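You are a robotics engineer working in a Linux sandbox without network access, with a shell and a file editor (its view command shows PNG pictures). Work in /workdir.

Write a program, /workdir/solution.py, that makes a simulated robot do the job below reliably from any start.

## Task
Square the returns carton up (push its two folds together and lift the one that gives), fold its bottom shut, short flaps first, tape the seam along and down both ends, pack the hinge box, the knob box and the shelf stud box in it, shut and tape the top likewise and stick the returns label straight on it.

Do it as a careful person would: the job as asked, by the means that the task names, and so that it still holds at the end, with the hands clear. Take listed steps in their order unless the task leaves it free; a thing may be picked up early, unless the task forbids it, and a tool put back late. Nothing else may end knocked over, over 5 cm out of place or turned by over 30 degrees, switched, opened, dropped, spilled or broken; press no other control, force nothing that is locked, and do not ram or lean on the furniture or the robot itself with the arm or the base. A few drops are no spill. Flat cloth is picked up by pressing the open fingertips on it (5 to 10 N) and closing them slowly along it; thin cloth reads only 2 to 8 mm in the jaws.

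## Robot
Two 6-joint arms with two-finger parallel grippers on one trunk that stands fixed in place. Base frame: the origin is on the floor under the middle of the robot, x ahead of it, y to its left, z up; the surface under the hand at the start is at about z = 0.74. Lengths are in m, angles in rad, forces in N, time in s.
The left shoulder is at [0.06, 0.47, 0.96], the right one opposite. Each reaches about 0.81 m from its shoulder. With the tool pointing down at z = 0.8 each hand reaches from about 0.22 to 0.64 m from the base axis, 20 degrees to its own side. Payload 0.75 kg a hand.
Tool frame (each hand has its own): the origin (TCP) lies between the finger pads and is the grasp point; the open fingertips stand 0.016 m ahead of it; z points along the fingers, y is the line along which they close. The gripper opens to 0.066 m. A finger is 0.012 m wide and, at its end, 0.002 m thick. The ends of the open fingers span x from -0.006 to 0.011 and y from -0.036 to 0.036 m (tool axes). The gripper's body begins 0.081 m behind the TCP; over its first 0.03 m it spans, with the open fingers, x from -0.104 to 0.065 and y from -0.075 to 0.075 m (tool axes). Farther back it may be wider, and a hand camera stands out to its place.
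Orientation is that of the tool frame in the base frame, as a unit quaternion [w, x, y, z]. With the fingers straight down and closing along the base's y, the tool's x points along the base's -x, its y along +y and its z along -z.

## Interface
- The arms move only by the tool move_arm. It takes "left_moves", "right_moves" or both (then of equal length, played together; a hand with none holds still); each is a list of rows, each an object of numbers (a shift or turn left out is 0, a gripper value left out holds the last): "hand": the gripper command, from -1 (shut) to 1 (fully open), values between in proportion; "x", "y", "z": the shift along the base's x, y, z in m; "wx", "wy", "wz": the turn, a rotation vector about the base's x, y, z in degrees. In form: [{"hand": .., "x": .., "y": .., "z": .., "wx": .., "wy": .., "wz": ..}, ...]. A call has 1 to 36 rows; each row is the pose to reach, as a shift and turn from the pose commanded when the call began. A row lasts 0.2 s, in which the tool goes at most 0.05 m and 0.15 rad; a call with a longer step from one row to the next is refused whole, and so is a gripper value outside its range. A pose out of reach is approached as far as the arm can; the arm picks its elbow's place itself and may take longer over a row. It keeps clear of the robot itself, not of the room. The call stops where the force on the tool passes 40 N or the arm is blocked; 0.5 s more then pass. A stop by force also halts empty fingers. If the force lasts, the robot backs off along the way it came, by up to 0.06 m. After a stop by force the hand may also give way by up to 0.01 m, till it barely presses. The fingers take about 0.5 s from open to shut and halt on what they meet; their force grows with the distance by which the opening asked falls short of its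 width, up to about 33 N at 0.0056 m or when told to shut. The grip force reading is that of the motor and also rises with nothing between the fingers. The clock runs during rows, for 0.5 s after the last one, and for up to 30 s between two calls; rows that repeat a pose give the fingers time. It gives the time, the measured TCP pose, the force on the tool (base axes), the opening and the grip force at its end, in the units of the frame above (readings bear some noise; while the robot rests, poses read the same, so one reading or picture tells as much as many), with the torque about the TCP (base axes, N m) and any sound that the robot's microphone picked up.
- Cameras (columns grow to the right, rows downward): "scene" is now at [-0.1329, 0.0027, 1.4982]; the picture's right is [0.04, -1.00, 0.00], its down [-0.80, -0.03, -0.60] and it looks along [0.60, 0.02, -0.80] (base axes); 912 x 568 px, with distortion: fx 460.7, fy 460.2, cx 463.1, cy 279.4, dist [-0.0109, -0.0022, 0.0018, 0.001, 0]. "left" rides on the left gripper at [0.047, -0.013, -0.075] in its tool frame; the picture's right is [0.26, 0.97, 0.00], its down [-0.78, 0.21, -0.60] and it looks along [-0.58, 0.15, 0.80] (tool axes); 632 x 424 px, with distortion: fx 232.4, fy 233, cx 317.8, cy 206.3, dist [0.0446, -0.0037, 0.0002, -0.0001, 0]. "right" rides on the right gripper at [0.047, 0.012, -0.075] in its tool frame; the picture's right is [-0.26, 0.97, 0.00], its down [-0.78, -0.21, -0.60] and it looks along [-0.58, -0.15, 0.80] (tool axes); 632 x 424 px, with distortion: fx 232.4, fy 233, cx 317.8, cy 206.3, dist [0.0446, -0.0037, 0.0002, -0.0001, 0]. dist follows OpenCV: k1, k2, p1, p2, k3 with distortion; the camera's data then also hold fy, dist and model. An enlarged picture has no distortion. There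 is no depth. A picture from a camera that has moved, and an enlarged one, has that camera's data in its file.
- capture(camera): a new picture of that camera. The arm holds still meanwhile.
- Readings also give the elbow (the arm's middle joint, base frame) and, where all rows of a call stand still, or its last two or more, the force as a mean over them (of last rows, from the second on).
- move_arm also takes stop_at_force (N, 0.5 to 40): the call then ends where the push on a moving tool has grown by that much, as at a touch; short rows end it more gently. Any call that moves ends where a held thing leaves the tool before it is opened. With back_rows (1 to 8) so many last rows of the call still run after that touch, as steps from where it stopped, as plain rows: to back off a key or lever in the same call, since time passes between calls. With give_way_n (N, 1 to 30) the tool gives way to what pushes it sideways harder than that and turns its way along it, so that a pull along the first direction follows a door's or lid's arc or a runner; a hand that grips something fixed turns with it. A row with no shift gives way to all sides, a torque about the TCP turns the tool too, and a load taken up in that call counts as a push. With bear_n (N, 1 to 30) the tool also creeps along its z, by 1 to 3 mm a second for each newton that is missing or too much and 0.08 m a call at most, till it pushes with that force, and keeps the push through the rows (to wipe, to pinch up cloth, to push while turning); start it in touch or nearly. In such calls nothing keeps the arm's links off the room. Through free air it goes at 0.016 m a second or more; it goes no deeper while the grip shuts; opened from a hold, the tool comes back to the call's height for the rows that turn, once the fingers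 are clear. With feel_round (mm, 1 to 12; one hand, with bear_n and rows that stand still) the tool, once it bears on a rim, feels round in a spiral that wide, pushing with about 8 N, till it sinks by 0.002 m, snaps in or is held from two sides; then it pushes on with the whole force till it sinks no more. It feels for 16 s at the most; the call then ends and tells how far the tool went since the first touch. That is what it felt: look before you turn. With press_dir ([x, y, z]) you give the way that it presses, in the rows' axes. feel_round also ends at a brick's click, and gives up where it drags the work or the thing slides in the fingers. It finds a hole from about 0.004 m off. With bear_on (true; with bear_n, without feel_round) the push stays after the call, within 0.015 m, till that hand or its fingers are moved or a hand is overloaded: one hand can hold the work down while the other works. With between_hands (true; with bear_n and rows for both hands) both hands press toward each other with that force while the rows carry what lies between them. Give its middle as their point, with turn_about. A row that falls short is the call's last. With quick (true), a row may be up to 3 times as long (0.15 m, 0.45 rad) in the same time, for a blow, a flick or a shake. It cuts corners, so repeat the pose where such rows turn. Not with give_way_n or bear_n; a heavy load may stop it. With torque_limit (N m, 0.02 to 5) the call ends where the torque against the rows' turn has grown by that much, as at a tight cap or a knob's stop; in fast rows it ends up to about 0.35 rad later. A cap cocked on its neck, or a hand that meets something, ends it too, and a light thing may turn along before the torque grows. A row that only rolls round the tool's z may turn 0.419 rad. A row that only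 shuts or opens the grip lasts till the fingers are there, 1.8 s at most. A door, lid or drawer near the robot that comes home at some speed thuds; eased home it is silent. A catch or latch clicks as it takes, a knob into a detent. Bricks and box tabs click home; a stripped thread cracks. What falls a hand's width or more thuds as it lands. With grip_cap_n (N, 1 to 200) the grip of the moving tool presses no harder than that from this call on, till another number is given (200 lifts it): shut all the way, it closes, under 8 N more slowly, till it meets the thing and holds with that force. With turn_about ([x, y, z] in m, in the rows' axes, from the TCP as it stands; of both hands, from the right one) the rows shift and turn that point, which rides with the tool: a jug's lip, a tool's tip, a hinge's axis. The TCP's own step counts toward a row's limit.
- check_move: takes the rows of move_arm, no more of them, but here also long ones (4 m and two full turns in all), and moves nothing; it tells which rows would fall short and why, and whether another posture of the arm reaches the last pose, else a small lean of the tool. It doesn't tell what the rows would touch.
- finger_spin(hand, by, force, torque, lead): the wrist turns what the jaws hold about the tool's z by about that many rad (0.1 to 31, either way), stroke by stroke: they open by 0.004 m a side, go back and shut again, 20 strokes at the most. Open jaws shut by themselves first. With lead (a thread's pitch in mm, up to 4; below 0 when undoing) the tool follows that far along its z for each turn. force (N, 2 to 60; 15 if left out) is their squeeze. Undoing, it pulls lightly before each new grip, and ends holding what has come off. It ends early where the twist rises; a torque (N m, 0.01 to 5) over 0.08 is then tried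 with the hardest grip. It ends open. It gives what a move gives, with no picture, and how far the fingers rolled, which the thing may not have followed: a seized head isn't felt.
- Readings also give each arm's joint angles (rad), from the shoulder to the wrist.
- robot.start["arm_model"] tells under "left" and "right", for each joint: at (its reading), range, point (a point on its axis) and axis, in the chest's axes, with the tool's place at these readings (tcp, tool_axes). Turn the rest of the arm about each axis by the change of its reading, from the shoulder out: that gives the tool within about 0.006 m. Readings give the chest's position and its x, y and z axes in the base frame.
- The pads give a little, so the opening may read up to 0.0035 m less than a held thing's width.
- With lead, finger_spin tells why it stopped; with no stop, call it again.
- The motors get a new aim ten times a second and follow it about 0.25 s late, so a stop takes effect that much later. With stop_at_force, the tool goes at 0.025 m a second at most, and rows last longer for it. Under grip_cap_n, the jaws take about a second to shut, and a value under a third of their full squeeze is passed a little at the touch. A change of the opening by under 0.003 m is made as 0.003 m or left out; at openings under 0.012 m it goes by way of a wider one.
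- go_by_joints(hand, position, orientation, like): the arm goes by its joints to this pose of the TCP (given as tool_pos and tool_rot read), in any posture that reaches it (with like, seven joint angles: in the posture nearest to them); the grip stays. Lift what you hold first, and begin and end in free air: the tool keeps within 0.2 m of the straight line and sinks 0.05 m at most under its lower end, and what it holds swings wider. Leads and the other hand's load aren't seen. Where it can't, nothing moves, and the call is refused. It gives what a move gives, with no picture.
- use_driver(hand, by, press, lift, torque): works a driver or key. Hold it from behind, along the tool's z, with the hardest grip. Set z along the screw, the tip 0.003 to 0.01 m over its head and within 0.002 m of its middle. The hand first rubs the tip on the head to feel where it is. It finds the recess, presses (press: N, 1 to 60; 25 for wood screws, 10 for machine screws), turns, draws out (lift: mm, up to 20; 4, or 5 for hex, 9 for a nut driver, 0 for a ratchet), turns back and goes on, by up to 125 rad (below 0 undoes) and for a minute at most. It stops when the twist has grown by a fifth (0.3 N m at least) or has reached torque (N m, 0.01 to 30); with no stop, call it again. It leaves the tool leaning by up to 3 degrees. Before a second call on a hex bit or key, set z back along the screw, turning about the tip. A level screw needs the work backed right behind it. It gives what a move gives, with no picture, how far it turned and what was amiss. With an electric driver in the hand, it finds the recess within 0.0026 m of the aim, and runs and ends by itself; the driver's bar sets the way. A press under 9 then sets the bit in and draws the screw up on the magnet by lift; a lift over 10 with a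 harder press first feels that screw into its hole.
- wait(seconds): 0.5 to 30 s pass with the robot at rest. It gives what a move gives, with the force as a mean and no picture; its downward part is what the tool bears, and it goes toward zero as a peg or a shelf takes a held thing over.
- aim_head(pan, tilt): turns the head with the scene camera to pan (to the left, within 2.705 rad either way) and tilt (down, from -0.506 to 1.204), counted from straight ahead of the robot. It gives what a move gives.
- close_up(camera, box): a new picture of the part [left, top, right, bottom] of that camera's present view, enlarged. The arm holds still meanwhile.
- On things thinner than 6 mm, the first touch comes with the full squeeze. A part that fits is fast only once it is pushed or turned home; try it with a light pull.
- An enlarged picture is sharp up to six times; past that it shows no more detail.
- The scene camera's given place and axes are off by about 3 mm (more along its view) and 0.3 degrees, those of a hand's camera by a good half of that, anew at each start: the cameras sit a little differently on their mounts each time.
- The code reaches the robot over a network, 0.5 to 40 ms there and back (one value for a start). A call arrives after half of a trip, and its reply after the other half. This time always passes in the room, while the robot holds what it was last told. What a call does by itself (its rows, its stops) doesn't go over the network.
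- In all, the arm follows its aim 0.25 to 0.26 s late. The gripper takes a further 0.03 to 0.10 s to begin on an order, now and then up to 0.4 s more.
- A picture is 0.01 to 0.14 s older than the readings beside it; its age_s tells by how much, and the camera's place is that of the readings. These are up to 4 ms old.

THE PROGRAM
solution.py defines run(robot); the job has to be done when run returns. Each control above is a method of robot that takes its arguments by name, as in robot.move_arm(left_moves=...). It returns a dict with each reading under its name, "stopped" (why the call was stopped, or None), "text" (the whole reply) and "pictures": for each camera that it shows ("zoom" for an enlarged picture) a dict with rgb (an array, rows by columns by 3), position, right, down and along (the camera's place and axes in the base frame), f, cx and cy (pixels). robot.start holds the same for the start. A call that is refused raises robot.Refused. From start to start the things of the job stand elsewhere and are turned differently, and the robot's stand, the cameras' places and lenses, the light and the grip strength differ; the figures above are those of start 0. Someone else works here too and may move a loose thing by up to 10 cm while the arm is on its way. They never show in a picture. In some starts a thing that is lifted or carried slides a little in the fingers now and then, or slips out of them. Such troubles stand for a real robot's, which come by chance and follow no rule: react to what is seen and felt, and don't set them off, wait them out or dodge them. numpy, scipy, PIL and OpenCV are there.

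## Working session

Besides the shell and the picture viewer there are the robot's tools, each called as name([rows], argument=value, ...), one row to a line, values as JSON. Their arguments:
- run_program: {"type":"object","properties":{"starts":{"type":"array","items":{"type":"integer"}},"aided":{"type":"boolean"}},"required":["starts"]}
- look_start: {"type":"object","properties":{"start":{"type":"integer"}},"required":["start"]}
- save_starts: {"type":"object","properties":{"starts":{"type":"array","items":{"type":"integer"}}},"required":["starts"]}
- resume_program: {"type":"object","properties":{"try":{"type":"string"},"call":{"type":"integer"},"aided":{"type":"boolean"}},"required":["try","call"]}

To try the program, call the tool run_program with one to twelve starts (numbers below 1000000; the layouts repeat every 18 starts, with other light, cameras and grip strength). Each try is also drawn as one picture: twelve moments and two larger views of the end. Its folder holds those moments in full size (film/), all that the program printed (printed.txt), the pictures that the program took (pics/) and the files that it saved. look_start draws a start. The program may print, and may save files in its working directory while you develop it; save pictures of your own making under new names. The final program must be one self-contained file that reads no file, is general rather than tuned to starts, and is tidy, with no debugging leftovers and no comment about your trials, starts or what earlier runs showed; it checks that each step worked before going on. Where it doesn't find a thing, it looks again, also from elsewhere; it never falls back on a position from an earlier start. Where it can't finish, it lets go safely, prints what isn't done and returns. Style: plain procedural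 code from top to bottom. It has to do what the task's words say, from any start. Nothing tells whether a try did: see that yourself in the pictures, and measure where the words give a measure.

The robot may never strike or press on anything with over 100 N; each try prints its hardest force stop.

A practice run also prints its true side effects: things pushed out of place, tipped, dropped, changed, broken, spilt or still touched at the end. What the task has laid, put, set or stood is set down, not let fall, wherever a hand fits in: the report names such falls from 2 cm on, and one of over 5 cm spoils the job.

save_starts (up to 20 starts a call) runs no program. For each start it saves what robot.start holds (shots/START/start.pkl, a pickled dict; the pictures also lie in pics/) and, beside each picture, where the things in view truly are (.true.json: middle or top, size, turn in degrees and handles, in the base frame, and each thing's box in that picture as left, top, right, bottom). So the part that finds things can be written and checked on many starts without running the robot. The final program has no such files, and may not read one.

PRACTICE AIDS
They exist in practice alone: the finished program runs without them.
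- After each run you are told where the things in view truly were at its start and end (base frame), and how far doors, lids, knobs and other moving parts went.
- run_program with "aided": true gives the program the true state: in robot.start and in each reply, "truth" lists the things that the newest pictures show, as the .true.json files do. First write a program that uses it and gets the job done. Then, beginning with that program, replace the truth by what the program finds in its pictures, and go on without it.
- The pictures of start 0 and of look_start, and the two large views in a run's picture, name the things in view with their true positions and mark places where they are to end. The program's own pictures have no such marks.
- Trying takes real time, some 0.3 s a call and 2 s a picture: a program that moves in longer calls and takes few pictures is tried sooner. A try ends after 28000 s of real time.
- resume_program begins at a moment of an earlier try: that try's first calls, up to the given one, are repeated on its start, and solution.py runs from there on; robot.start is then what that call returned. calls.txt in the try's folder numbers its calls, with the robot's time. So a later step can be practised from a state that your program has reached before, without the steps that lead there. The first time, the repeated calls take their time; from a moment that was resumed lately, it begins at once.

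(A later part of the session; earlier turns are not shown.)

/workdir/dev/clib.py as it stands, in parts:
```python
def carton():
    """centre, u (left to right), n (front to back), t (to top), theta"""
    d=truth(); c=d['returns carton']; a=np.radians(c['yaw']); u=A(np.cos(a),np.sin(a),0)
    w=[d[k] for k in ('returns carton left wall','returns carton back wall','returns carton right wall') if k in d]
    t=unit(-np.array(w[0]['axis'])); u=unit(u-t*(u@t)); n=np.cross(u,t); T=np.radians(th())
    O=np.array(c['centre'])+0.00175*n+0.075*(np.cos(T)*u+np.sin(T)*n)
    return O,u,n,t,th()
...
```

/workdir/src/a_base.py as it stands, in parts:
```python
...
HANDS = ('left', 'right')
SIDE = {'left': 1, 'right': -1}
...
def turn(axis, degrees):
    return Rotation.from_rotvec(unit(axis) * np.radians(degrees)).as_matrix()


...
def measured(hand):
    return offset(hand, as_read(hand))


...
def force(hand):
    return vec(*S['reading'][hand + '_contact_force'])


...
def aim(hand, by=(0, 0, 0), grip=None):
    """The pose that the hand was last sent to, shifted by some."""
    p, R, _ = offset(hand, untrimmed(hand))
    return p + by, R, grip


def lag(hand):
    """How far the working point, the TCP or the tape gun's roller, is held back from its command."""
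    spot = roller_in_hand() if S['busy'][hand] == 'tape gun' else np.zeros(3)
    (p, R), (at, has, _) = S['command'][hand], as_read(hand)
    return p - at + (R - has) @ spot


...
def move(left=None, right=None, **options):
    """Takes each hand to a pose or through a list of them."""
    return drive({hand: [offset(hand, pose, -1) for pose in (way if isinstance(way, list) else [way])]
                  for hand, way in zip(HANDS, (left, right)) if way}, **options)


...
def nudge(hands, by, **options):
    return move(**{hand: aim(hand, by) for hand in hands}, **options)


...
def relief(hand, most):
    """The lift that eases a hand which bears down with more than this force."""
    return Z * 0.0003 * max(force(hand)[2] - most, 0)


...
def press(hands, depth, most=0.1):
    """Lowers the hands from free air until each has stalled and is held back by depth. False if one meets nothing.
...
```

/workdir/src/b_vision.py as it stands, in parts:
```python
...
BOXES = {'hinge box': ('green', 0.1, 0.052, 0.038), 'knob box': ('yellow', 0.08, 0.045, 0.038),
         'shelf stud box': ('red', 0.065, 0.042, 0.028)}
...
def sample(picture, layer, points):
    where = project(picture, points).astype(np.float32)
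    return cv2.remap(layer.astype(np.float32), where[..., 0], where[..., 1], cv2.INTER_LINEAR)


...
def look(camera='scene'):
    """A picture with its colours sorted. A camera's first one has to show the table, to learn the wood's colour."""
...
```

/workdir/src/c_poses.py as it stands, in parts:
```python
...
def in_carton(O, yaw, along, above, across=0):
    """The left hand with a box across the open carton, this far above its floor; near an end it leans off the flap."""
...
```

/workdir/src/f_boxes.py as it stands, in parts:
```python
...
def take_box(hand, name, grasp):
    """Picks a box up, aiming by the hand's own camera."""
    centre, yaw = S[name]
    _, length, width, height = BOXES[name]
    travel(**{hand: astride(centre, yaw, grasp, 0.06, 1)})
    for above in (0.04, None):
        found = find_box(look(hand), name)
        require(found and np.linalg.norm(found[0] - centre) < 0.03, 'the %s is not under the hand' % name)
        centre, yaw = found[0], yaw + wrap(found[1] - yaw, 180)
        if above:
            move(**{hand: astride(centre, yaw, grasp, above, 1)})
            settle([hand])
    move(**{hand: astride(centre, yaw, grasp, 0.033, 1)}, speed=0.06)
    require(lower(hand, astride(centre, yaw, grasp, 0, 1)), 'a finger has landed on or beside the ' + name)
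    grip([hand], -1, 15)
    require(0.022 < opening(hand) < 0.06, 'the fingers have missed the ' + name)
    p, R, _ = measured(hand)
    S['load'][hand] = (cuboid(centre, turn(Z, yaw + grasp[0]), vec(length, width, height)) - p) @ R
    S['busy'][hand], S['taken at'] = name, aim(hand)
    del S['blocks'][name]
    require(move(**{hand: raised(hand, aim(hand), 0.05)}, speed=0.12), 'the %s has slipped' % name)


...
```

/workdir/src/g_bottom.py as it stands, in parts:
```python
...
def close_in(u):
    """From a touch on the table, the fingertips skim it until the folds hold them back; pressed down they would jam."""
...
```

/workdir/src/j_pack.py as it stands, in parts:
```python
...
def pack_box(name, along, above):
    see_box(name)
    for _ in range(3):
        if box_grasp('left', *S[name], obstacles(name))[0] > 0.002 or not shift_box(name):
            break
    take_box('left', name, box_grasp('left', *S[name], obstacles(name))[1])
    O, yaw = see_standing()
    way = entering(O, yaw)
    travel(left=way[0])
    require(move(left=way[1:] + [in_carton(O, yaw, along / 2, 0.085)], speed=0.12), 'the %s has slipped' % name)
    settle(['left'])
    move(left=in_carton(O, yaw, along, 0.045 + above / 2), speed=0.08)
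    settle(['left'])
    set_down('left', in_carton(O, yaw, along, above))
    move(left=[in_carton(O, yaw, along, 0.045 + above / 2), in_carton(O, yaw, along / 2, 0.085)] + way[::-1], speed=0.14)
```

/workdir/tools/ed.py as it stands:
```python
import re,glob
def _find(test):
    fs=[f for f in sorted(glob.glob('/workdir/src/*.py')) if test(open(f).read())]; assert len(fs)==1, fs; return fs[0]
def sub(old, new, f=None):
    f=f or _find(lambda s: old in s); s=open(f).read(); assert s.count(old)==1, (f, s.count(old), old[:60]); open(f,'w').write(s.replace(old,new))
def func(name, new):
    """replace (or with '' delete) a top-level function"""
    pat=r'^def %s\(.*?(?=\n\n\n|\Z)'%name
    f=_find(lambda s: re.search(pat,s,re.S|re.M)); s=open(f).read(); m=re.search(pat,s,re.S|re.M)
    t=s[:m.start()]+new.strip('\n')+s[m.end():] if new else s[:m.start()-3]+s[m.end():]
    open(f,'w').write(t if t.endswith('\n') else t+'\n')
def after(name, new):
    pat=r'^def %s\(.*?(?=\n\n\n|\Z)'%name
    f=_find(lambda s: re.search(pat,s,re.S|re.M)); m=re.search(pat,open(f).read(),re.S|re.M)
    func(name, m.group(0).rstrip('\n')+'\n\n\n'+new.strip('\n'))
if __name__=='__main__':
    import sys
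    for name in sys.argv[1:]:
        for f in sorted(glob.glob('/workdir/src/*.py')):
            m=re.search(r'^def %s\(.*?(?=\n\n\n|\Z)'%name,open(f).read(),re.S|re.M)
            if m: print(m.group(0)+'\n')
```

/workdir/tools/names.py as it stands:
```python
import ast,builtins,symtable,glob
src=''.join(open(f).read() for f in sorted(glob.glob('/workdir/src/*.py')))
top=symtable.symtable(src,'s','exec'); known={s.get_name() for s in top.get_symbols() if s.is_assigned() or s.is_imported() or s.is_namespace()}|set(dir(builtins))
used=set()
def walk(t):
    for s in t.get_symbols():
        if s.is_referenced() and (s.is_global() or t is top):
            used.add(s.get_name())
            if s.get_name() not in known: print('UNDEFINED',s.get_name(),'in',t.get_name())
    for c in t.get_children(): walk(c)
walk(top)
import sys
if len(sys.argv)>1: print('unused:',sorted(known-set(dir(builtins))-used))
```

resume_program(try="142_start2", call=174, aided=true)

```text
start 2: the program ran to its end; ended at 246 s after 43 calls; force stops 0; side effects: none; picture: runs/145_start2/film.png
truly, at the start (base frame, m): returns carton middle [0.482, -0.081, 0.742], turned -95.0 degrees; hinge box middle [0.424, 0.277, 0.759], turned 153.0 degrees; returns carton inside top [0.437, -0.078, 0.818], turned -95.0 degrees; knob box middle [0.405, 0.121, 0.759], turned -10.0 degrees; shelf stud box middle [0.553, 0.091, 0.754], turned 23.0 degrees; returns label middle [0.602, 0.258, 0.815], turned -66.0 degrees; returns carton back bottom flap middle [0.381, -0.223, 0.751], turned to 0.0 degrees (shut 90.0, open 0.0); returns carton front bottom flap middle [0.393, -0.074, 0.742], turned to 0.0 degrees (shut 90.0, open 0.0); returns carton left bottom flap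 middle [0.4, -0.039, 0.748], turned to 0.0 degrees (shut 90.0, open 0.0); returns carton back wall middle [0.469, -0.231, 0.751], turned to 178.0 degrees (shut 90.0, open 0.0); returns carton left wall middle [0.485, -0.046, 0.748], turned to 2.0 degrees (shut 90.0, open 0.0); label feeder middle [0.626, 0.268, 0.777], turned -66.0 degrees; returns carton back top flap middle [0.558, -0.238, 0.751], turned to 0.0 degrees (shut 90.0, open 0.0); returns carton left top flap middle [0.569, -0.053, 0.748], turned to 0.0 degrees (shut 90.0, open 0.0); returns carton front top flap middle [0.57, -0.088, 0.742], turned to 0.0 degrees (shut 90.0, open 0.0)
truly, at the end (base frame, m): returns carton middle [0.421, -0.001, 0.742], turned -90.0 degrees; hinge box middle [0.38, 0.498, 0.759], turned -107.0 degrees; returns carton inside top [0.376, -0.001, 0.818], turned -90.0 degrees; knob box middle [0.417, 0.379, 0.759], turned -150.0 degrees; shelf stud box middle [0.559, 0.496, 0.754], turned -89.0 degrees; returns label middle [0.602, 0.258, 0.815], turned -66.0 degrees; returns carton right wall middle [0.421, -0.186, 0.744], turned to 2.0 degrees (shut 90.0, open 0.0); returns carton back wall middle [0.421, -0.151, 0.751], turned to 178.0 degrees (shut 90.0, open 0.0); returns carton left wall middle [0.421, 0.034, 0.748], turned to 2.0 degrees (shut 90.0, open 0.0); returns carton right top flap middle [0.506, -0.186, 0.744], turned to 0.0 degrees (shut 90.0, open 0.0); returns carton back bottom flap middle [0.332, -0.151, 0.751], turned to 0.0 degrees (shut 90.0, open 0.0); returns carton left bottom flap middle [0.336, 0.034, 0.748], turned to 0.0 degrees (shut 90.0, open 0.0); returns carton back top flap middle [0.51, -0.151, 0.751], turned to 0.0 degrees (shut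 90.0, open 0.0); returns carton left top flap middle [0.506, 0.034, 0.748], turned to 0.0 degrees (shut 90.0, open 0.0); returns carton front bottom flap middle [0.332, -0.001, 0.742], turned to 0.0 degrees (shut 90.0, open 0.0); returns carton front top flap middle [0.51, -0.001, 0.742], turned to 0.1 degrees (shut 90.0, open 0.0)
truly, parts that move: returns carton back bottom flap turns from 90 (shut) to 0 (open) degrees: 0 at the start, 0 to 0 on the way, 0 at the end; returns carton front bottom flap turns from 90 (shut) to 0 (open) degrees: 0 at the start, 0 to 0 on the way, 0 at the end; returns carton left bottom flap turns from 90 (shut) to 0 (open) degrees: 0 at the start, 0 to 0 on the way, 0 at the end; returns carton back wall turns from 90 (shut) to 0 (open) degrees: 178 at the start, 178 to 178 on the way, 178 at the end; returns carton left wall turns from 90 (shut) to 0 (open) degrees: 2 at the start, 2 to 2 on the way, 2 at the end; returns carton back top flap turns from 90 (shut) to 0 (open) degrees: 0 at the start, 0 to 0 on the way, 0 at the end; returns carton left top flap turns from 90 (shut) to 0 (open) degrees: 0 at the start, 0 to 0 on the way, 0 at the end; returns carton front top flap turns from 90 (shut) to 0 (open) degrees: 0 at the start, 0 to 0.1 on the way, 0.1 at the end
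    raise RuntimeError(trouble)
RuntimeError: the carton has stayed flat
```

```bash
cd /workdir && grep -E '#|^O' runs/145_start2/log.txt | tr -s ' ' | sed 's/ o66//g; s/0\.//g' | cut -c1-110 | tail -42
```

```text
 carton #175 [ 418 -077] -90 [] m95 err [-3. -1.] -0 th2.0 
 #177 l[416 136 78 ] lag[1 0 0] F[1 0 1] r[ 419 -288 782] lag[ 0 1 -8] F[1 0 2]
 carton #178 [ 418 -08 ] -90 [] m95 err [-3. -4.] -0 th2.0 
 #179 l[417 136 777] lag[ 1 -1 -2] F[1 0 2] r[ 419 -288 778] lag[ 0 1 -7] F[2 0 1]
 #180 l[416 137 773] lag[ 2 -1 -1] F[0 0 1] r[ 418 -288 774] lag[ 0 1 -8] F[1 0 2]
 #181 l[415 137 769] lag[ 2 -1 -1] F[-1 0 1] r[ 418 -288 771] lag[ 1 1 -8] F[1 0 2]
 #182 l[414 137 764] lag[ 3 -1 -1] F[0 0 2] r[ 417 -288 765] lag[ 2 1 -7] F[0 0 3]
 #183 l[414 137 761] lag[ 4 -2 -1] F[-1 0 2] r[ 417 -288 762] lag[ 2 1 -7] F[0 1 2]
 #184 l[415 137 76 ] lag[ 3 -2 -5] F[-4 3 7] o65 r[ 417 -288 759] lag[ 1 1 -9] F[-1 -1 6]
 #185 l[415 137 76 ] lag[ 2 -2 -8] F[-9 8 14] o64 r[ 418 -288 759] lag[ 1 1 -12] F[-6 -5 16]
 #186 l[416 137 76 ] lag[ 2 -2 -8] F[-8 8 13] o64 r[ 418 -288 759] lag[ 1 1 -15] F[-9 -8 24]
 #187 l[415 137 76 ] lag[ 3 -2 -3] F[-3 3 8] o65 r[ 418 -288 759] lag[ 1 1 -10] F[-4 -2 15]
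O[ 421 -076 746] y-90 t[ 1. - -] th2.0 
 #189 l[415 137 76 ] lag[ 3 -6 -1] F[-5 6 8] o65 r[ 418 -288 759] lag[ 1 5 -8] F[-2 -4 12]
O[ 421 -076 746] y-90 t[ 1. - -] th2.0 
 #191 l[416 137 76 ] lag[ 2 -9 0] F[-8 9 10] o64 r[ 418 -288 759] lag[ 1 9 -7] F[-6 -7 13] o65
O[ 421 -076 746] y-90 t[ 1. - -] th2.0 
 #193 l[416 137 76 ] lag[ 2 -9 0] F[-8 8 10] o64 r[ 418 -288 76 ] lag[ 0 13 -6] F[-6 -7 13] o65
O[ 421 -076 746] y-90 t[ 1. - -] th2.0 
 #195 l[416 137 76 ] lag[ 2 -10 1] F[-8 8 9] o64 r[ 419 -287 76 ] lag[ 0 16 -4] F[-7 -9 13] o64
O[ 421 -076 746] y-90 t[ 1. - -] th2.0 
 #197 l[415 137 76 ] lag[ 2 -10 3] F[-6 7 7] o65 r[ 419 -287 76 ] lag[ 0 16 -3] F[-5 -9 10] o64
O[ 421 -076 746] y-90 t[ 1. - -] th2.0 
 #199 l[415 137 761] lag[ 3 -10 3] F[-6 8 8] o64 r[ 412 -259 836] lag[7 4 6] F[ 0 -1 -3]
O[ 421 -076 746] y-90 t[ 1. - -] th2.0 
 #201 l[415 137 761] lag[ 3 -10 3] F[-7 8 8] o64 r[ 412 -256 837] lag[7 5 6] F[-1 0 -2]
O[ 421 -076 746] y-90 t[ 1. - -] th2.0 
 #203 l[415 137 761] lag[ 3 -10 3] F[-6 8 8] o64 r[ 411 -252 837] lag[8 5 7] F[ 0 -1 -2]
O[ 421 -076 746] y-90 t[ 1. - -] th2.0 
 #205 l[415 137 761] lag[ 3 -10 3] F[-5 6 8] o64 r[ 411 -249 839] lag[8 6 6] F[ 0 -1 -3]
O[ 421 -076 746] y-90 t[ 1. - -] th2.0 
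 #207 l[415 137 761] lag[ 3 -10 3] F[-7 8 7] o64 r[ 413 -245 841] lag[6 6 5] F[-1 -1 -2]
O[ 421 -076 746] y-90 t[ 1. - -] th2.0 
 #209 l[415 137 761] lag[ 3 -8 3] F[-6 6 7] o65 r[ 413 -237 843] lag[6 5 3] F[-2 -1 -1]
O[ 421 -076 746] y-90 t[ 1. - -] th2.0 
 #211 l[415 129 764] lag[ 3 1 -2] F[ 0 -1 1] r[ 41 -109 897] lag[2 4 2] F[-4 -1 1]
O[ 421 -076 746] y-90 t[ 1. - -] th2.0 
 #214 l[413 169 805] lag[5 1 7] F[ 3 -2 -3] r[ 408 -242 856] lag[4 0 2] F[ 3 1 -1]
O[ 421 -076 746] y-90 t[ 1. - -] th2.0 
 carton #216 [ 426 -08 ] -87.9 [-6.] m97 err [ 5. -4.] 2.1 th2.0 
 at error #216 l[413 169 805] lag[5 1 7] F[ 3 -2 -3] r[ 408 -242 856] lag[4 0 2] F[ 3 1 -1]
```

```bash
cd /workdir && PYTHONPATH=tools python3 - <<'P'
from ed import *
func('close_in','''def close_in(u):
    """From a touch on the table, the fingertips skim it until the folds hold them back; pressed down they would jam."""
    floor = {hand: measured(hand)[0][2] + 0.00005 * force(hand)[2] for hand in HANDS}
    nudge(HANDS, Z * 0.005)
    for _ in range(32):
        steps = {}
        for hand, most in zip(HANDS, (0.008, 0.013)):
            inward, height = u * SIDE[hand], measured(hand)[0][2] - floor[hand]
            if height < 0.0005 or force(hand)[2] > 12:
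                steps[hand] = aim(hand, Z * 0.0018)
            elif lag(hand) @ inward < most and force(hand) @ inward > -14:
                steps[hand] = aim(hand, inward * 0.004 + Z * max(0.0018 - height, 0.0003 * (force(hand)[2] - 8)))
        if not steps:
            return
        move(**steps, speed=0.03)
''')
P
./b.sh -r 142_start2 174 '_c=close_in
def close_in(u):
    V["verbose"]=1; _c(u); V["verbose"]=0; print("span",fold_span())
push_folds()'
```

```text
built
```

resume_program(try="142_start2", call=174, aided=true)

```text
start 2: the program ran to its end; ended at 260 s after 48 calls; force stops 0; side effects: none; picture: runs/146_start2/film.png
truly, at the start (base frame, m): returns carton middle [0.482, -0.081, 0.742], turned -95.0 degrees; hinge box middle [0.424, 0.277, 0.759], turned 153.0 degrees; returns carton inside top [0.437, -0.078, 0.818], turned -95.0 degrees; knob box middle [0.405, 0.121, 0.759], turned -10.0 degrees; shelf stud box middle [0.553, 0.091, 0.754], turned 23.0 degrees; returns label middle [0.602, 0.258, 0.815], turned -66.0 degrees; returns carton back bottom flap middle [0.381, -0.223, 0.751], turned to 0.0 degrees (shut 90.0, open 0.0); returns carton front bottom flap middle [0.393, -0.074, 0.742], turned to 0.0 degrees (shut 90.0, open 0.0); returns carton left bottom flap middle [0.4, -0.039, 0.748], turned to 0.0 degrees (shut 90.0, open 0.0); returns carton back wall middle [0.469, -0.231, 0.751], turned to 178.0 degrees (shut 90.0, open 0.0); returns carton left wall middle [0.485, -0.046, 0.748], turned to 2.0 degrees (shut 90.0, open 0.0); label feeder middle [0.626, 0.268, 0.777], turned -66.0 degrees; returns carton back top flap middle [0.558, -0.238, 0.751], turned to 0.0 degrees (shut 90.0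, open 0.0); returns carton left top flap middle [0.569, -0.053, 0.748], turned to 0.0 degrees (shut 90.0, open 0.0); returns carton front top flap middle [0.57, -0.088, 0.742], turned to 0.0 degrees (shut 90.0, open 0.0)
truly, at the end (base frame, m): returns carton middle [0.431, 0.029, 0.742], turned -90.0 degrees; hinge box middle [0.38, 0.498, 0.759], turned -107.0 degrees; returns carton inside top [0.386, 0.029, 0.818], turned -90.0 degrees; knob box middle [0.417, 0.379, 0.759], turned -150.0 degrees; shelf stud box middle [0.559, 0.496, 0.754], turned -89.0 degrees; returns label middle [0.602, 0.258, 0.815], turned -66.0 degrees; returns carton left wall middle [0.431, 0.085, 0.796], turned to 42.5 degrees (shut 90.0, open 0.0); returns carton left bottom flap middle [0.346, 0.085, 0.796], turned to -0.0 degrees (shut 90.0, open 0.0); returns carton left top flap middle [0.515, 0.086, 0.796], turned to -0.0 degrees (shut 90.0, open 0.0); returns carton right wall middle [0.432, -0.137, 0.793], turned to 42.5 degrees (shut 90.0, open 0.0); returns carton right bottom flap middle [0.347, -0.138, 0.793], turned to -0.0 degrees (shut 90.0, open 0.0); returns carton front bottom flap middle [0.342, 0.029, 0.742], turned to 0.1 degrees (shut 90.0, open 0.0); returns carton right top flap middle [0.517, -0.137, 0.793], turned to 0.0 degrees (shut 90.0, open 0.0); returns carton front top flap middle [0.52, 0.03, 0.742], turned to 0.0 degrees (shut 90.0, open 0.0); returns carton back wall middle [0.431, -0.081, 0.847], turned to 137.5 degrees (shut 90.0, open 0.0); returns carton back bottom flap middle [0.342, -0.082, 0.847], turned to -0.0 degrees (shut 90.0, open 0.0)
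truly, parts that move: returns carton back bottom flap turns from 90 (shut) to 0 (open) degrees: 0 at the start, 0 to 0 on the way, -0 at the end; returns carton front bottom flap turns from 90 (shut) to 0 (open) degrees: 0 at the start, 0 to 0.1 on the way, 0.1 at the end; returns carton left bottom flap turns from 90 (shut) to 0 (open) degrees: 0 at the start, 0 to 0 on the way, -0 at the end; returns carton back wall turns from 90 (shut) to 0 (open) degrees: 178 at the start, 88.8 to 178 on the way, 137.5 at the end; returns carton left wall turns from 90 (shut) to 0 (open) degrees: 2 at the start, 2 to 91.2 on the way, 42.5 at the end; returns carton back top flap turns from 90 (shut) to 0 (open) degrees: 0 at the start, 0 to 0 on the way, -0 at the end; returns carton left top flap turns from 90 (shut) to 0 (open) degrees: 0 at the start, 0 to 0 on the way, -0 at the end; returns carton front top flap turns from 90 (shut) to 0 (open) degrees: 0 at the start, 0 to 0.1 on the way, 0 at the end
```

```bash
cd /workdir && grep -E '#|span' runs/146_start2/log.txt | tr -s ' ' | sed 's/ o66//g; s/0\.//g' | cut -c1-110 | tail -22
```

```text
 carton #175 [ 418 -08 ] -90 [] m95 err [-3. -4.] -0 th2.0 
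 carton #178 [ 418 -078] -91 [] m95 err [-3. -2.] -1 th2.0 
 #187 l[415 134 76 ] lag[ 3 -1 -3] F[-2 3 7] o65 r[ 417 -291 759] lag[ 2 1 -10] F[-4 -6 18]
 #188 l[415 134 76 ] lag[ 3 -1 -1] F[-2 1 4] o65 r[ 417 -291 759] lag[ 2 1 -8] F[-2 -3 12]
 #189 l[414 135 76 ] lag[ 3 -2 1] F[-2 0 4] r[ 417 -291 759] lag[ 2 1 -7] F[ 0 -2 9]
 #190 l[414 134 76 ] lag[ 4 -2 2] F[0 0 2] r[ 417 -291 759] lag[ 2 1 -5] F[-1 -2 8]
 #191 l[414 135 761] lag[ 4 -2 4] F[ 0 -1 0] r[ 417 -291 759] lag[ 2 1 -3] F[2 0 5]
 #192 l[414 135 761] lag[ 4 -2 6] F[ 2 0 -1] r[ 417 -291 759] lag[ 2 1 -1] F[1 1 1]
 #193 l[413 135 761] lag[ 4 -2 7] F[ 2 -1 -3] r[ 417 -291 759] lag[2 1 0] F[2 1 0]
 #194 l[414 135 762] lag[ 4 -2 8] F[ 2 -2 -2] r[ 415 -292 76 ] lag[4 2 2] F[ 2 0 -2]
 #195 l[413 133 762] lag[ 5 -4 8] F[ 1 -1 -2] r[ 415 -292 761] lag[4 2 3] F[ 1 1 -3]
 #196 l[41 13 762] lag[ 7 -5 8] F[-1 0 -1] r[ 415 -292 762] lag[4 2 3] F[ 3 0 -2]
 #197 l[411 127 764] lag[ 7 -6 7] F[-1 0 0] r[ 414 -29 763] lag[5 4 3] F[ 3 0 -2]
 #198 l[413 122 766] lag[ 5 -5 3] F[-2 1 0] r[ 413 -287 763] lag[6 5 2] F[ 1 0 -1]
 #199 l[413 118 766] lag[ 4 -5 1] F[-2 2 2] r[ 412 -283 763] lag[7 5 1] F[ 0 -1 -2]
 #200 l[414 114 766] lag[ 3 -6 -1] F[-3 2 3] r[ 412 -279 763] lag[7 5 0] F[-2 -1 1]
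 #201 l[416 111 766] lag[ 2 -6 -2] F[-4 4 5] r[ 413 -275 764] lag[ 6 5 -1] F[-2 -3 0]
 #202 l[419 11 766] lag[-1 -9 -3] F[-5 5 5] r[ 415 -275 764] lag[ 4 9 -3] F[-3 -4 2]
 #203 l[419 11 766] lag[-1 -9 -3] F[-4 5 4] r[ 418 -274 762] lag[ 1 12 -3] F[-3 -6 4]
 #204 l[42 11 766] lag[-2 -9 -3] F[-3 5 4] r[ 42 -274 762] lag[-1 16 -4] F[-3 -9 5]
span 36519241108909806
 carton #221 [ 429 -047] -97 [45.] m97 err [ -2. -21.] -7 th42.5 
```

```bash
cd /workdir && PYTHONPATH=tools python3 - <<'P'
from ed import *
sub("Z * max(0.0018 - height, 0.0003 * (force(hand)[2] - 8)))","Z * 0.6 * (0.002 - height) + relief(hand, 8))")
sub("""    move(left=[in_carton(O, yaw, along, 0.045 + above / 2), in_carton(O, yaw, along / 2, 0.085)] + way[::-1], speed=0.14)
""","""    move(left=[in_carton(O, yaw, along, 0.045 + above / 2), in_carton(O, yaw, along / 2, 0.085)], speed=0.14)
    packed = box_inside(look('left'), name, O, yaw)
    move(left=way[::-1], speed=0.14)
""")
after('find_box','''def box_inside(picture, name, O, yaw):
    """How much of a box's top shows inside the open carton."""
    grid = np.stack(np.meshgrid(np.arange(-0.11, 0.11, 0.002), np.arange(-0.075, 0.075, 0.002), 0), -1)[:, :, 0]
    colour, length, width, _ = BOXES[name]
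    return sample(picture, picture[colour], O + grid @ turn(Z, yaw).T).sum() * 0.002 ** 2 / (length * width)
''')
P
python3 tools/ed.py box_masks; echo "_after('box_inside', lambda r, pic, name, *a: print('   box inside', name, '%.2f' % r))" >> dev/harness.py
./b.sh
```

```text
def box_masks(picture, name):
    """Patches of a box's colour, joined across the white panels on it."""
    gap = int(picture['f'] * 0.012 / (picture['position'][2] - TABLE)) | 1
    return patches(morph(picture[BOXES[name][0]], cv2.MORPH_CLOSE, gap), 8)

built
```

run_program(starts=[27,30,3,34,35,9,12,40,43,46,50,55], aided=true)

```text
start 27: the program ran to its end; ended at 2632 s after 2402 calls; force stops 0; side effects: none; picture: runs/147_start27/film.png
truly, at the start (base frame, m): returns carton middle [0.306, -0.247, 0.742], turned -90.0 degrees; hinge box middle [0.245, 0.158, 0.759], turned -104.0 degrees; returns carton inside top [0.262, -0.247, 0.818], turned -90.0 degrees; knob box middle [0.239, -0.03, 0.759], turned 106.0 degrees; shelf stud box middle [0.402, -0.079, 0.754], turned -23.0 degrees; returns label middle [0.365, 0.119, 0.815], turned -54.0 degrees; label feeder middle [0.386, 0.134, 0.777], turned -54.0 degrees; returns carton back top flap middle [0.395, -0.397, 0.751], turned to 0.0 degrees (shut 90.0, open 0.0); returns carton back wall middle [0.306, -0.397, 0.751], turned to 178.0 degrees (shut 90.0, open 0.0); returns carton front top flap middle [0.395, -0.247, 0.742], turned to 0.0 degrees (shut 90.0, open 0.0); returns carton left top flap middle [0.392, -0.212, 0.748], turned to 0.0 degrees (shut 90.0, open 0.0); returns carton left wall middle [0.307, -0.212, 0.748], turned to 2.0 degrees (shut 90.0, open 0.0); leaflet middle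 [0.609, -0.269, 0.873], turned -92.0 degrees; returns carton back bottom flap middle [0.217, -0.397, 0.751], turned to 0.0 degrees (shut 90.0, open 0.0); returns carton front bottom flap middle [0.218, -0.247, 0.742], turned to 0.0 degrees (shut 90.0, open 0.0); returns carton left bottom flap middle [0.222, -0.212, 0.748], turned to 0.0 degrees (shut 90.0, open 0.0)
truly, at the end (base frame, m): returns carton middle [0.331, 0.027, 0.792], turned 6.0 degrees; hinge box middle [0.339, -0.047, 0.763], turned 106.0 degrees; knob box middle [0.349, -0.042, 0.801], turned 108.0 degrees; shelf stud box middle [0.392, -0.03, 0.761], turned -78.0 degrees; returns label middle [0.337, 0.146, 0.815], turned -72.0 degrees; blue tape gun middle [0.359, -0.659, 0.769], turned -11.0 degrees
truly, parts that move: returns carton back top flap turns from 90 (shut) to 0 (open) degrees: 0 at the start, -110.4 to 90.3 on the way, 89.5 at the end; returns carton back wall turns from 90 (shut) to 0 (open) degrees: 178 at the start, 45 to 178 on the way, 92.5 at the end; returns carton front top flap turns from 90 (shut) to 0 (open) degrees: 0 at the start, -116 to 90.4 on the way, 89.3 at the end; returns carton left top flap turns from 90 (shut) to 0 (open) degrees: 0 at the start, -2 to 154.2 on the way, 92.8 at the end; returns carton left wall turns from 90 (shut) to 0 (open) degrees: 2 at the start, 2 to 135 on the way, 87.5 at the end; returns carton back bottom flap turns from 90 (shut) to 0 (open) degrees: 0 at the start, -10 to 90.4 on the way, 89.8 at the end; returns carton front bottom flap turns from 90 (shut) to 0 (open) degrees: 0 at the start, -0.1 to 90.4 on the way, 89.8 at the end; returns carton left bottom flap turns from 90 (shut) to 0 (open) degrees: 0 at the start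, -9.6 to 150.7 on the way, 89.7 at the end
Trying again, because the carton has stayed flat
   MOVED #421 label feeder [-17.  12.   0.] -12 hand 0.14
   MOVED #1104 hinge box [13.  0.  0.] -1 hand 0.17
   MOVED #1104 knob box [13.  1.  0.] -1 hand 0.15
   MOVED #1104 shelf stud box [12.  2.  0.] -1 hand 0.15
Stopped, because the tape has gaps. Not done: taping its top, labelling it.

start 30: the program ran to its end; ended at 1711 s after 1556 calls; force stops 0; side effects: none; picture: runs/147_start30/film.png
truly, at the start (base frame, m): hinge box middle [0.503, -0.082, 0.759], turned -149.0 degrees; returns carton inside top [0.467, -0.253, 0.818], turned -110.0 degrees; knob box middle [0.487, 0.038, 0.759], turned 85.0 degrees; shelf stud box middle [0.358, -0.124, 0.754], turned -162.0 degrees; returns label middle [0.578, 0.049, 0.815], turned -80.0 degrees; returns carton back wall middle [0.459, -0.409, 0.751], turned to 178.0 degrees (shut 90.0, open 0.0); returns carton back bottom flap middle [0.376, -0.379, 0.751], turned to 0.0 degrees (shut 90.0, open 0.0); returns carton right bottom flap middle [0.367, -0.414, 0.744], turned to -0.0 degrees (shut 90.0, open 0.0); returns carton front bottom flap middle [0.426, -0.238, 0.742], turned to 0.0 degrees (shut 90.0, open 0.0); returns carton back top flap middle [0.543, -0.439, 0.751], turned to 0.0 degrees (shut 90.0, open 0.0); returns carton left bottom flap middle [0.441, -0.206, 0.748], turned to 0.0 degrees (shut 90.0, open 0.0); returns carton left wall middle [0.521, -0.235, 0.748], turned to 2.0 degrees (shut 90.0, open 0.0); returns carton front top flap middle [0.593, -0.298, 0.742], turned to 0.0 degrees (shut 90.0, open 0.0); returns carton left top flap middle [0.601, -0.263,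 0.748], turned to 0.0 degrees (shut 90.0, open 0.0); leaflet middle [0.78, -0.385, 0.873], turned -85.0 degrees; blue tape gun middle [0.494, -0.665, 0.769], turned 3.0 degrees
truly, at the end (base frame, m): returns carton middle [0.39, -0.219, 0.792], turned 159.0 degrees; hinge box middle [0.421, -0.158, 0.764], turned -109.0 degrees; knob box middle [0.411, -0.152, 0.802], turned -108.0 degrees; shelf stud box middle [0.361, -0.135, 0.761], turned -109.0 degrees; returns label middle [0.432, -0.12, 0.845], turned -110.0 degrees; blue tape gun middle [0.494, -0.655, 0.769], turned 5.0 degrees
truly, parts that move: returns carton back wall turns from 90 (shut) to 0 (open) degrees: 178 at the start, 45 to 178 on the way, 90.3 at the end; returns carton back bottom flap turns from 90 (shut) to 0 (open) degrees: 0 at the start, -9.6 to 90.3 on the way, 90 at the end; returns carton right bottom flap turns from 90 (shut) to 0 (open) degrees: -0 at the start, -8.6 to 149.7 on the way, 89.7 at the end; returns carton front bottom flap turns from 90 (shut) to 0 (open) degrees: 0 at the start, -0.1 to 90.3 on the way, 90 at the end; returns carton back top flap turns from 90 (shut) to 0 (open) degrees: 0 at the start, -105.9 to 90.4 on the way, 90.2 at the end; returns carton left bottom flap turns from 90 (shut) to 0 (open) degrees: 0 at the start, -8.9 to 143.5 on the way, 89.7 at the end; returns carton left wall turns from 90 (shut) to 0 (open) degrees: 2 at the start, 2 to 135 on the way, 89.7 at the end; returns carton front top flap turns from 90 (shut) to 0 (open) degrees: 0 at the start, -114.6 to 90.3 on the way, 90 at the end
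   MOVED #61 knob box [-20.  54.   0.] -2 hand 0.07
   MOVED #62 knob box [-7. 18.  0.] 0 hand 0.09
   MOVED #88 knob box [ 4. 12.  0.] 8 hand 0.61
   STOP #133 stopped in row 4 (right hand): the held thing left the tool; the commanded pose is now the measured one
Trying again, because the shelf stud box has slipped
   MOVED #245 hinge box [-5. 36.  0.] 0 hand 0.04
The carton is packed, taped and labelled.

start 3: the program ran to its end; ended at 1647 s after 1476 calls; force stops 1, the hardest at 42 N; side effects: none; picture: runs/147_start3/film.png
truly, at the start (base frame, m): returns carton middle [0.389, -0.041, 0.742], turned -114.0 degrees; hinge box middle [0.442, 0.133, 0.759], turned -9.0 degrees; returns carton inside top [0.348, -0.023, 0.818], turned -114.0 degrees; knob box middle [0.26, 0.187, 0.759], turned -75.0 degrees; shelf stud box middle [0.32, 0.311, 0.754], turned -73.0 degrees; returns label middle [0.451, 0.263, 0.815], turned -75.0 degrees; label feeder middle [0.476, 0.269, 0.777], turned -75.0 degrees; returns carton left wall middle [0.403, -0.008, 0.748], turned to 2.0 degrees (shut 90.0, open 0.0); returns carton left bottom flap middle [0.326, 0.026, 0.748], turned to 0.0 degrees (shut 90.0, open 0.0); returns carton front bottom flap middle [0.308, -0.005, 0.742], turned to 0.0 degrees (shut 90.0, open 0.0); returns carton back wall middle [0.329, -0.178, 0.751], turned to 178.0 degrees (shut 90.0, open 0.0); returns carton back bottom flap middle [0.247, -0.142, 0.751], turned to 0.0 degrees (shut 90.0, open 0.0); returns carton left top flap middle [0.481, -0.043, 0.748], turned to 0.0 degrees (shut 90.0, open 0.0); returns carton front top flap middle [0.47, -0.077, 0.742], turned to 0.0 degrees (shut 90.0, open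 0.0); returns carton back top flap middle [0.41, -0.214, 0.751], turned to 0.0 degrees (shut 90.0, open 0.0); leaflet middle [0.702, -0.026, 0.873], turned -94.0 degrees
truly, at the end (base frame, m): returns carton middle [0.393, -0.056, 0.792], turned 161.0 degrees; hinge box middle [0.421, 0.005, 0.764], turned -107.0 degrees; knob box middle [0.407, 0.01, 0.801], turned -106.0 degrees; shelf stud box middle [0.358, 0.029, 0.761], turned 73.0 degrees; returns label middle [0.437, 0.045, 0.845], turned -107.0 degrees; blue tape gun middle [0.359, -0.406, 0.769], turned -1.0 degrees
truly, parts that move: returns carton left wall turns from 90 (shut) to 0 (open) degrees: 2 at the start, 2 to 135 on the way, 87.4 at the end; returns carton left bottom flap turns from 90 (shut) to 0 (open) degrees: 0 at the start, -6.3 to 149.8 on the way, 89.7 at the end; returns carton front bottom flap turns from 90 (shut) to 0 (open) degrees: 0 at the start, 0 to 90.3 on the way, 89.9 at the end; returns carton back wall turns from 90 (shut) to 0 (open) degrees: 178 at the start, 45 to 178 on the way, 92.6 at the end; returns carton back bottom flap turns from 90 (shut) to 0 (open) degrees: 0 at the start, -11.3 to 90.3 on the way, 90 at the end; returns carton left top flap turns from 90 (shut) to 0 (open) degrees: 0 at the start, -1.4 to 153.4 on the way, 93.3 at the end; returns carton front top flap turns from 90 (shut) to 0 (open) degrees: 0 at the start, -100.9 to 90.4 on the way, 90 at the end; returns carton back top flap turns from 90 (shut) to 0 (open) degrees: 0 at the start, -111.8 to 90.4 on the way, 90.2 at the end
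Trying again, because the carton has stayed flat
   STOP #238 stopped in row 1 (left hand): the force on the tool passed its limit at 42 N (the readings are from after the stop); the commanded pose i
Trying again, because the fingertips have not met the table
   STOP #1405 stopped in row 7 (left hand): the held thing left the tool; the commanded pose is now the measured one
The carton is packed, taped and labelled.

start 34: the program ran to its end; ended at 1678 s after 1453 calls; force stops 0; side effects: none; picture: runs/147_start34/film.png
truly, at the start (base frame, m): returns carton middle [0.36, -0.122, 0.742], turned -83.0 degrees; hinge box middle [0.246, 0.186, 0.759], turned -93.0 degrees; returns carton inside top [0.316, -0.128, 0.818], turned -83.0 degrees; knob box middle [0.382, 0.051, 0.759], turned 143.0 degrees; shelf stud box middle [0.436, 0.148, 0.754], turned 124.0 degrees; returns label middle [0.535, 0.127, 0.815], turned -98.0 degrees; returns carton left wall middle [0.356, -0.088, 0.748], turned to 2.0 degrees (shut 90.0, open 0.0); returns carton left bottom flap middle [0.272, -0.098, 0.748], turned to 0.0 degrees (shut 90.0, open 0.0); returns carton front bottom flap middle [0.272, -0.133, 0.742], turned to 0.0 degrees (shut 90.0, open 0.0); returns carton left top flap middle [0.44, -0.077, 0.748], turned to 0.0 degrees (shut 90.0, open 0.0); returns carton front top flap middle [0.448, -0.112, 0.742], turned to 0.0 degrees (shut 90.0, open 0.0); returns carton back wall middle [0.378, -0.271, 0.751], turned to 178.0 degrees (shut 90.0, open 0.0); returns carton back bottom flap middle [0.29, -0.282, 0.751], turned to 0.0 degrees (shut 90.0, open 0.0); returns carton back top flap middle [0.466, -0.26, 0.751], turned to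 0.0 degrees (shut 90.0, open 0.0); label feeder middle [0.56, 0.123, 0.777], turned -98.0 degrees; blue tape gun middle [0.383, -0.475, 0.769], turned 14.0 degrees
truly, at the end (base frame, m): returns carton middle [0.362, -0.123, 0.792], turned 158.0 degrees; hinge box middle [0.397, -0.058, 0.764], turned 71.0 degrees; knob box middle [0.387, -0.052, 0.802], turned -110.0 degrees; shelf stud box middle [0.337, -0.038, 0.761], turned -112.0 degrees; returns label middle [0.421, -0.023, 0.845], turned -110.0 degrees; blue tape gun middle [0.386, -0.476, 0.769], turned 12.0 degrees
truly, parts that move: returns carton left wall turns from 90 (shut) to 0 (open) degrees: 2 at the start, 2 to 135 on the way, 87.5 at the end; returns carton left bottom flap turns from 90 (shut) to 0 (open) degrees: 0 at the start, -9.4 to 150.5 on the way, 89.7 at the end; returns carton front bottom flap turns from 90 (shut) to 0 (open) degrees: 0 at the start, -0.2 to 90.3 on the way, 90 at the end; returns carton left top flap turns from 90 (shut) to 0 (open) degrees: 0 at the start, -1.4 to 157.1 on the way, 95.1 at the end; returns carton front top flap turns from 90 (shut) to 0 (open) degrees: 0 at the start, -109.3 to 90.4 on the way, 89.9 at the end; returns carton back wall turns from 90 (shut) to 0 (open) degrees: 178 at the start, 45 to 178 on the way, 92.5 at the end; returns carton back bottom flap turns from 90 (shut) to 0 (open) degrees: 0 at the start, -9.5 to 90.4 on the way, 90 at the end; returns carton back top flap turns from 90 (shut) to 0 (open) degrees: 0 at the start, -114.1 to 90.4 on the way, 90.3 at the end
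   MOVED #100 hinge box [ 33. -29.   0.] -1 hand 0.06
   STOP #145 stopped in row 4 (left hand): the held thing left the tool; the commanded pose is now the measured one
Trying again, because the shelf stud box has slipped
   MOVED #165 shelf stud box [18. 65.  0.] 2 hand 0.05
Trying again, because the shelf stud box is not under the hand
Trying again, because the tape gun is not in the hand
The carton is packed, taped and labelled.

start 35: the program ran to its end; ended at 1562 s after 1417 calls; force stops 0; side effects: none; picture: runs/147_start35/film.png
truly, at the start (base frame, m): returns carton middle [0.428, -0.191, 0.742], turned -60.0 degrees; hinge box middle [0.348, 0.117, 0.759], turned -89.0 degrees; returns carton inside top [0.39, -0.214, 0.818], turned -60.0 degrees; knob box middle [0.381, 0.0, 0.759], turned -128.0 degrees; shelf stud box middle [0.492, 0.038, 0.754], turned -81.0 degrees; returns label middle [0.635, 0.173, 0.815], turned -88.0 degrees; returns carton left bottom flap middle [0.337, -0.204, 0.748], turned to 0.0 degrees (shut 90.0, open 0.0); returns carton left wall middle [0.411, -0.161, 0.748], turned to 2.0 degrees (shut 90.0, open 0.0); returns carton front bottom flap middle [0.352, -0.236, 0.742], turned to 0.0 degrees (shut 90.0, open 0.0); returns carton left top flap middle [0.484, -0.118, 0.748], turned to 0.0 degrees (shut 90.0, open 0.0); returns carton front top flap middle [0.505, -0.147, 0.742], turned to 0.0 degrees (shut 90.0, open 0.0); returns carton back bottom flap middle [0.427, -0.365, 0.751], turned to 0.0 degrees (shut 90.0, open 0.0); returns carton back wall middle [0.504, -0.321, 0.751], turned to 178.0 degrees (shut 90.0, open 0.0); label feeder middle [0.661, 0.174, 0.777], turned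 -88.0 degrees; returns carton back top flap middle [0.581, -0.276, 0.751], turned to 0.0 degrees (shut 90.0, open 0.0)
truly, at the end (base frame, m): returns carton middle [0.364, -0.076, 0.792], turned 164.0 degrees; hinge box middle [0.393, -0.01, 0.763], turned 73.0 degrees; returns carton inside top [0.385, -0.002, 0.748], turned 164.0 degrees; knob box middle [0.387, -0.008, 0.801], turned -106.0 degrees; shelf stud box middle [0.332, 0.005, 0.761], turned 74.0 degrees; returns label middle [0.429, -0.001, 0.845], turned -75.0 degrees; blue tape gun middle [0.519, -0.513, 0.769], turned 23.0 degrees
truly, parts that move: returns carton left bottom flap turns from 90 (shut) to 0 (open) degrees: 0 at the start, -9.9 to 151.3 on the way, 89.7 at the end; returns carton left wall turns from 90 (shut) to 0 (open) degrees: 2 at the start, 2 to 135 on the way, 90.8 at the end; returns carton front bottom flap turns from 90 (shut) to 0 (open) degrees: 0 at the start, -0.4 to 90.3 on the way, 89.9 at the end; returns carton left top flap turns from 90 (shut) to 0 (open) degrees: 0 at the start, -1.4 to 155.3 on the way, 94.1 at the end; returns carton front top flap turns from 90 (shut) to 0 (open) degrees: 0 at the start, -90.8 to 90.3 on the way, 90.1 at the end; returns carton back bottom flap turns from 90 (shut) to 0 (open) degrees: 0 at the start, -10.8 to 90.4 on the way, 89.9 at the end; returns carton back wall turns from 90 (shut) to 0 (open) degrees: 178 at the start, 45 to 178 on the way, 89.2 at the end; returns carton back top flap turns from 90 (shut) to 0 (open) degrees: 0 at the start, -100.2 to 90.4 on the way, 90.1 at the end
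Stopped, because the label has gone on crooked. Not done: labelling it.

start 9: the program ran to its end; ended at 1927 s after 1678 calls; force stops 0; side effects: none; picture: runs/147_start9/film.png
truly, at the start (base frame, m): returns carton middle [0.306, -0.247, 0.742], turned -90.0 degrees; hinge box middle [0.245, 0.158, 0.759], turned -104.0 degrees; returns carton inside top [0.262, -0.247, 0.818], turned -90.0 degrees; knob box middle [0.239, -0.03, 0.759], turned 106.0 degrees; shelf stud box middle [0.402, -0.079, 0.754], turned -24.0 degrees; returns label middle [0.365, 0.119, 0.815], turned -54.0 degrees; label feeder middle [0.386, 0.134, 0.777], turned -54.0 degrees; returns carton back top flap middle [0.395, -0.397, 0.751], turned to 0.0 degrees (shut 90.0, open 0.0); leaflet middle [0.609, -0.269, 0.873], turned -92.0 degrees; returns carton back wall middle [0.306, -0.397, 0.751], turned to 178.0 degrees (shut 90.0, open 0.0); returns carton front top flap middle [0.395, -0.247, 0.742], turned to 0.0 degrees (shut 90.0, open 0.0); returns carton left top flap middle [0.391, -0.212, 0.748], turned to 0.0 degrees (shut 90.0, open 0.0); returns carton back bottom flap middle [0.217, -0.397, 0.751], turned to 0.0 degrees (shut 90.0, open 0.0); returns carton left wall middle [0.307, -0.212, 0.748], turned to 2.0 degrees (shut 90.0, open 0.0); returns carton left bottom flap middle [0.222, -0.212, 0.748], turned to 0.0 degrees (shut 90.0, open 0.0); returns carton front bottom flap middle [0.218, -0.247, 0.742], turned to 0.0 degrees (shut 90.0, open 0.0)
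truly, at the end (base frame, m): returns carton middle [0.38, -0.124, 0.792], turned 167.0 degrees; hinge box middle [0.403, -0.057, 0.764], turned 79.0 degrees; knob box middle [0.394, -0.056, 0.802], turned -101.0 degrees; shelf stud box middle [0.344, -0.044, 0.761], turned 80.0 degrees; returns label middle [0.335, 0.147, 0.815], turned -74.0 degrees; blue tape gun middle [0.358, -0.658, 0.769], turned -11.0 degrees
truly, parts that move: returns carton back top flap turns from 90 (shut) to 0 (open) degrees: 0 at the start, -110.4 to 89.8 on the way, 89.5 at the end; returns carton back wall turns from 90 (shut) to 0 (open) degrees: 178 at the start, 45 to 178 on the way, 91.8 at the end; returns carton front top flap turns from 90 (shut) to 0 (open) degrees: 0 at the start, -116.4 to 90.5 on the way, 90 at the end; returns carton left top flap turns from 90 (shut) to 0 (open) degrees: 0 at the start, -2 to 157.9 on the way, 95.5 at the end; returns carton back bottom flap turns from 90 (shut) to 0 (open) degrees: 0 at the start, -9.4 to 90.4 on the way, 89.9 at the end; returns carton left wall turns from 90 (shut) to 0 (open) degrees: 2 at the start, 2 to 135 on the way, 88.2 at the end; returns carton left bottom flap turns from 90 (shut) to 0 (open) degrees: 0 at the start, -9 to 151.7 on the way, 89.7 at the end; returns carton front bottom flap turns from 90 (shut) to 0 (open) degrees: 0 at the start, -0.2 to 90.4 on the way, 89.9 at the end
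Trying again, because the carton has stayed flat
   MOVED #1176 returns carton [30. 26.  0.] 2 hand 0.56
Trying again, because a long flap has sprung up
   STOP #1611 stopped in row 1 (left hand): the arm was blocked (hand on the robot's body); the commanded pose is now the measured one
Stopped, because the label is not on the carton. Not done: labelling it.

start 12: the program ran to its end; ended at 1674 s after 1488 calls; force stops 0; side effects: none; picture: runs/147_start12/film.png
truly, at the start (base frame, m): hinge box middle [0.503, -0.082, 0.759], turned -149.0 degrees; returns carton inside top [0.468, -0.253, 0.818], turned -110.0 degrees; knob box middle [0.487, 0.038, 0.759], turned 85.0 degrees; shelf stud box middle [0.358, -0.124, 0.754], turned -162.0 degrees; returns label middle [0.578, 0.049, 0.815], turned -80.0 degrees; returns carton back bottom flap middle [0.376, -0.379, 0.751], turned to 0.0 degrees (shut 90.0, open 0.0); returns carton back wall middle [0.459, -0.409, 0.751], turned to 178.0 degrees (shut 90.0, open 0.0); returns carton right bottom flap middle [0.368, -0.414, 0.744], turned to -0.0 degrees (shut 90.0, open 0.0); returns carton front bottom flap middle [0.426, -0.238, 0.742], turned to 0.0 degrees (shut 90.0, open 0.0); returns carton left bottom flap middle [0.441, -0.206, 0.748], turned to 0.0 degrees (shut 90.0, open 0.0); returns carton back top flap middle [0.543, -0.439, 0.751], turned to 0.0 degrees (shut 90.0, open 0.0); returns carton left wall middle [0.521, -0.235, 0.748], turned to 2.0 degrees (shut 90.0, open 0.0); returns carton front top flap middle [0.593, -0.298, 0.742], turned to 0.0 degrees (shut 90.0, open 0.0); returns carton left top flap middle [0.601, -0.263, 0.748], turned to 0.0 degrees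 (shut 90.0, open 0.0); label feeder middle [0.604, 0.053, 0.777], turned -80.0 degrees; blue tape gun middle [0.494, -0.665, 0.769], turned 3.0 degrees
truly, at the end (base frame, m): returns carton middle [0.391, -0.223, 0.792], turned 162.0 degrees; hinge box middle [0.422, -0.162, 0.764], turned -108.0 degrees; knob box middle [0.41, -0.159, 0.802], turned -109.0 degrees; shelf stud box middle [0.355, -0.144, 0.761], turned -109.0 degrees; returns label middle [0.43, -0.117, 0.845], turned -106.0 degrees; blue tape gun middle [0.489, -0.663, 0.769], turned 4.0 degrees
truly, parts that move: returns carton back bottom flap turns from 90 (shut) to 0 (open) degrees: 0 at the start, -10.2 to 90.4 on the way, 90 at the end; returns carton back wall turns from 90 (shut) to 0 (open) degrees: 178 at the start, 45 to 178 on the way, 89.7 at the end; returns carton right bottom flap turns from 90 (shut) to 0 (open) degrees: -0 at the start, -8.9 to 149.5 on the way, 89.7 at the end; returns carton front bottom flap turns from 90 (shut) to 0 (open) degrees: 0 at the start, -1.3 to 90.3 on the way, 90 at the end; returns carton left bottom flap turns from 90 (shut) to 0 (open) degrees: 0 at the start, -9 to 148.9 on the way, 89.7 at the end; returns carton back top flap turns from 90 (shut) to 0 (open) degrees: 0 at the start, -106.1 to 90.3 on the way, 90.2 at the end; returns carton left wall turns from 90 (shut) to 0 (open) degrees: 2 at the start, 2 to 135 on the way, 90.3 at the end; returns carton front top flap turns from 90 (shut) to 0 (open) degrees: 0 at the start, -116 to 90.3 on the way, 90 at the end
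   MOVED #74 knob box [-36.   5.   0.] 1 hand 0.05
   MOVED #211 hinge box [-9. 32.  0.] 1 hand 0.04
   STOP #954 stopped in row 3 (left hand): the held thing left the tool; the commanded pose is now the measured one
Trying again, because the knob box has slipped
The carton is packed, taped and labelled.

start 40: the program ran to its end; ended at 1671 s after 1492 calls; force stops 0; side effects: none; picture: runs/147_start40/film.png
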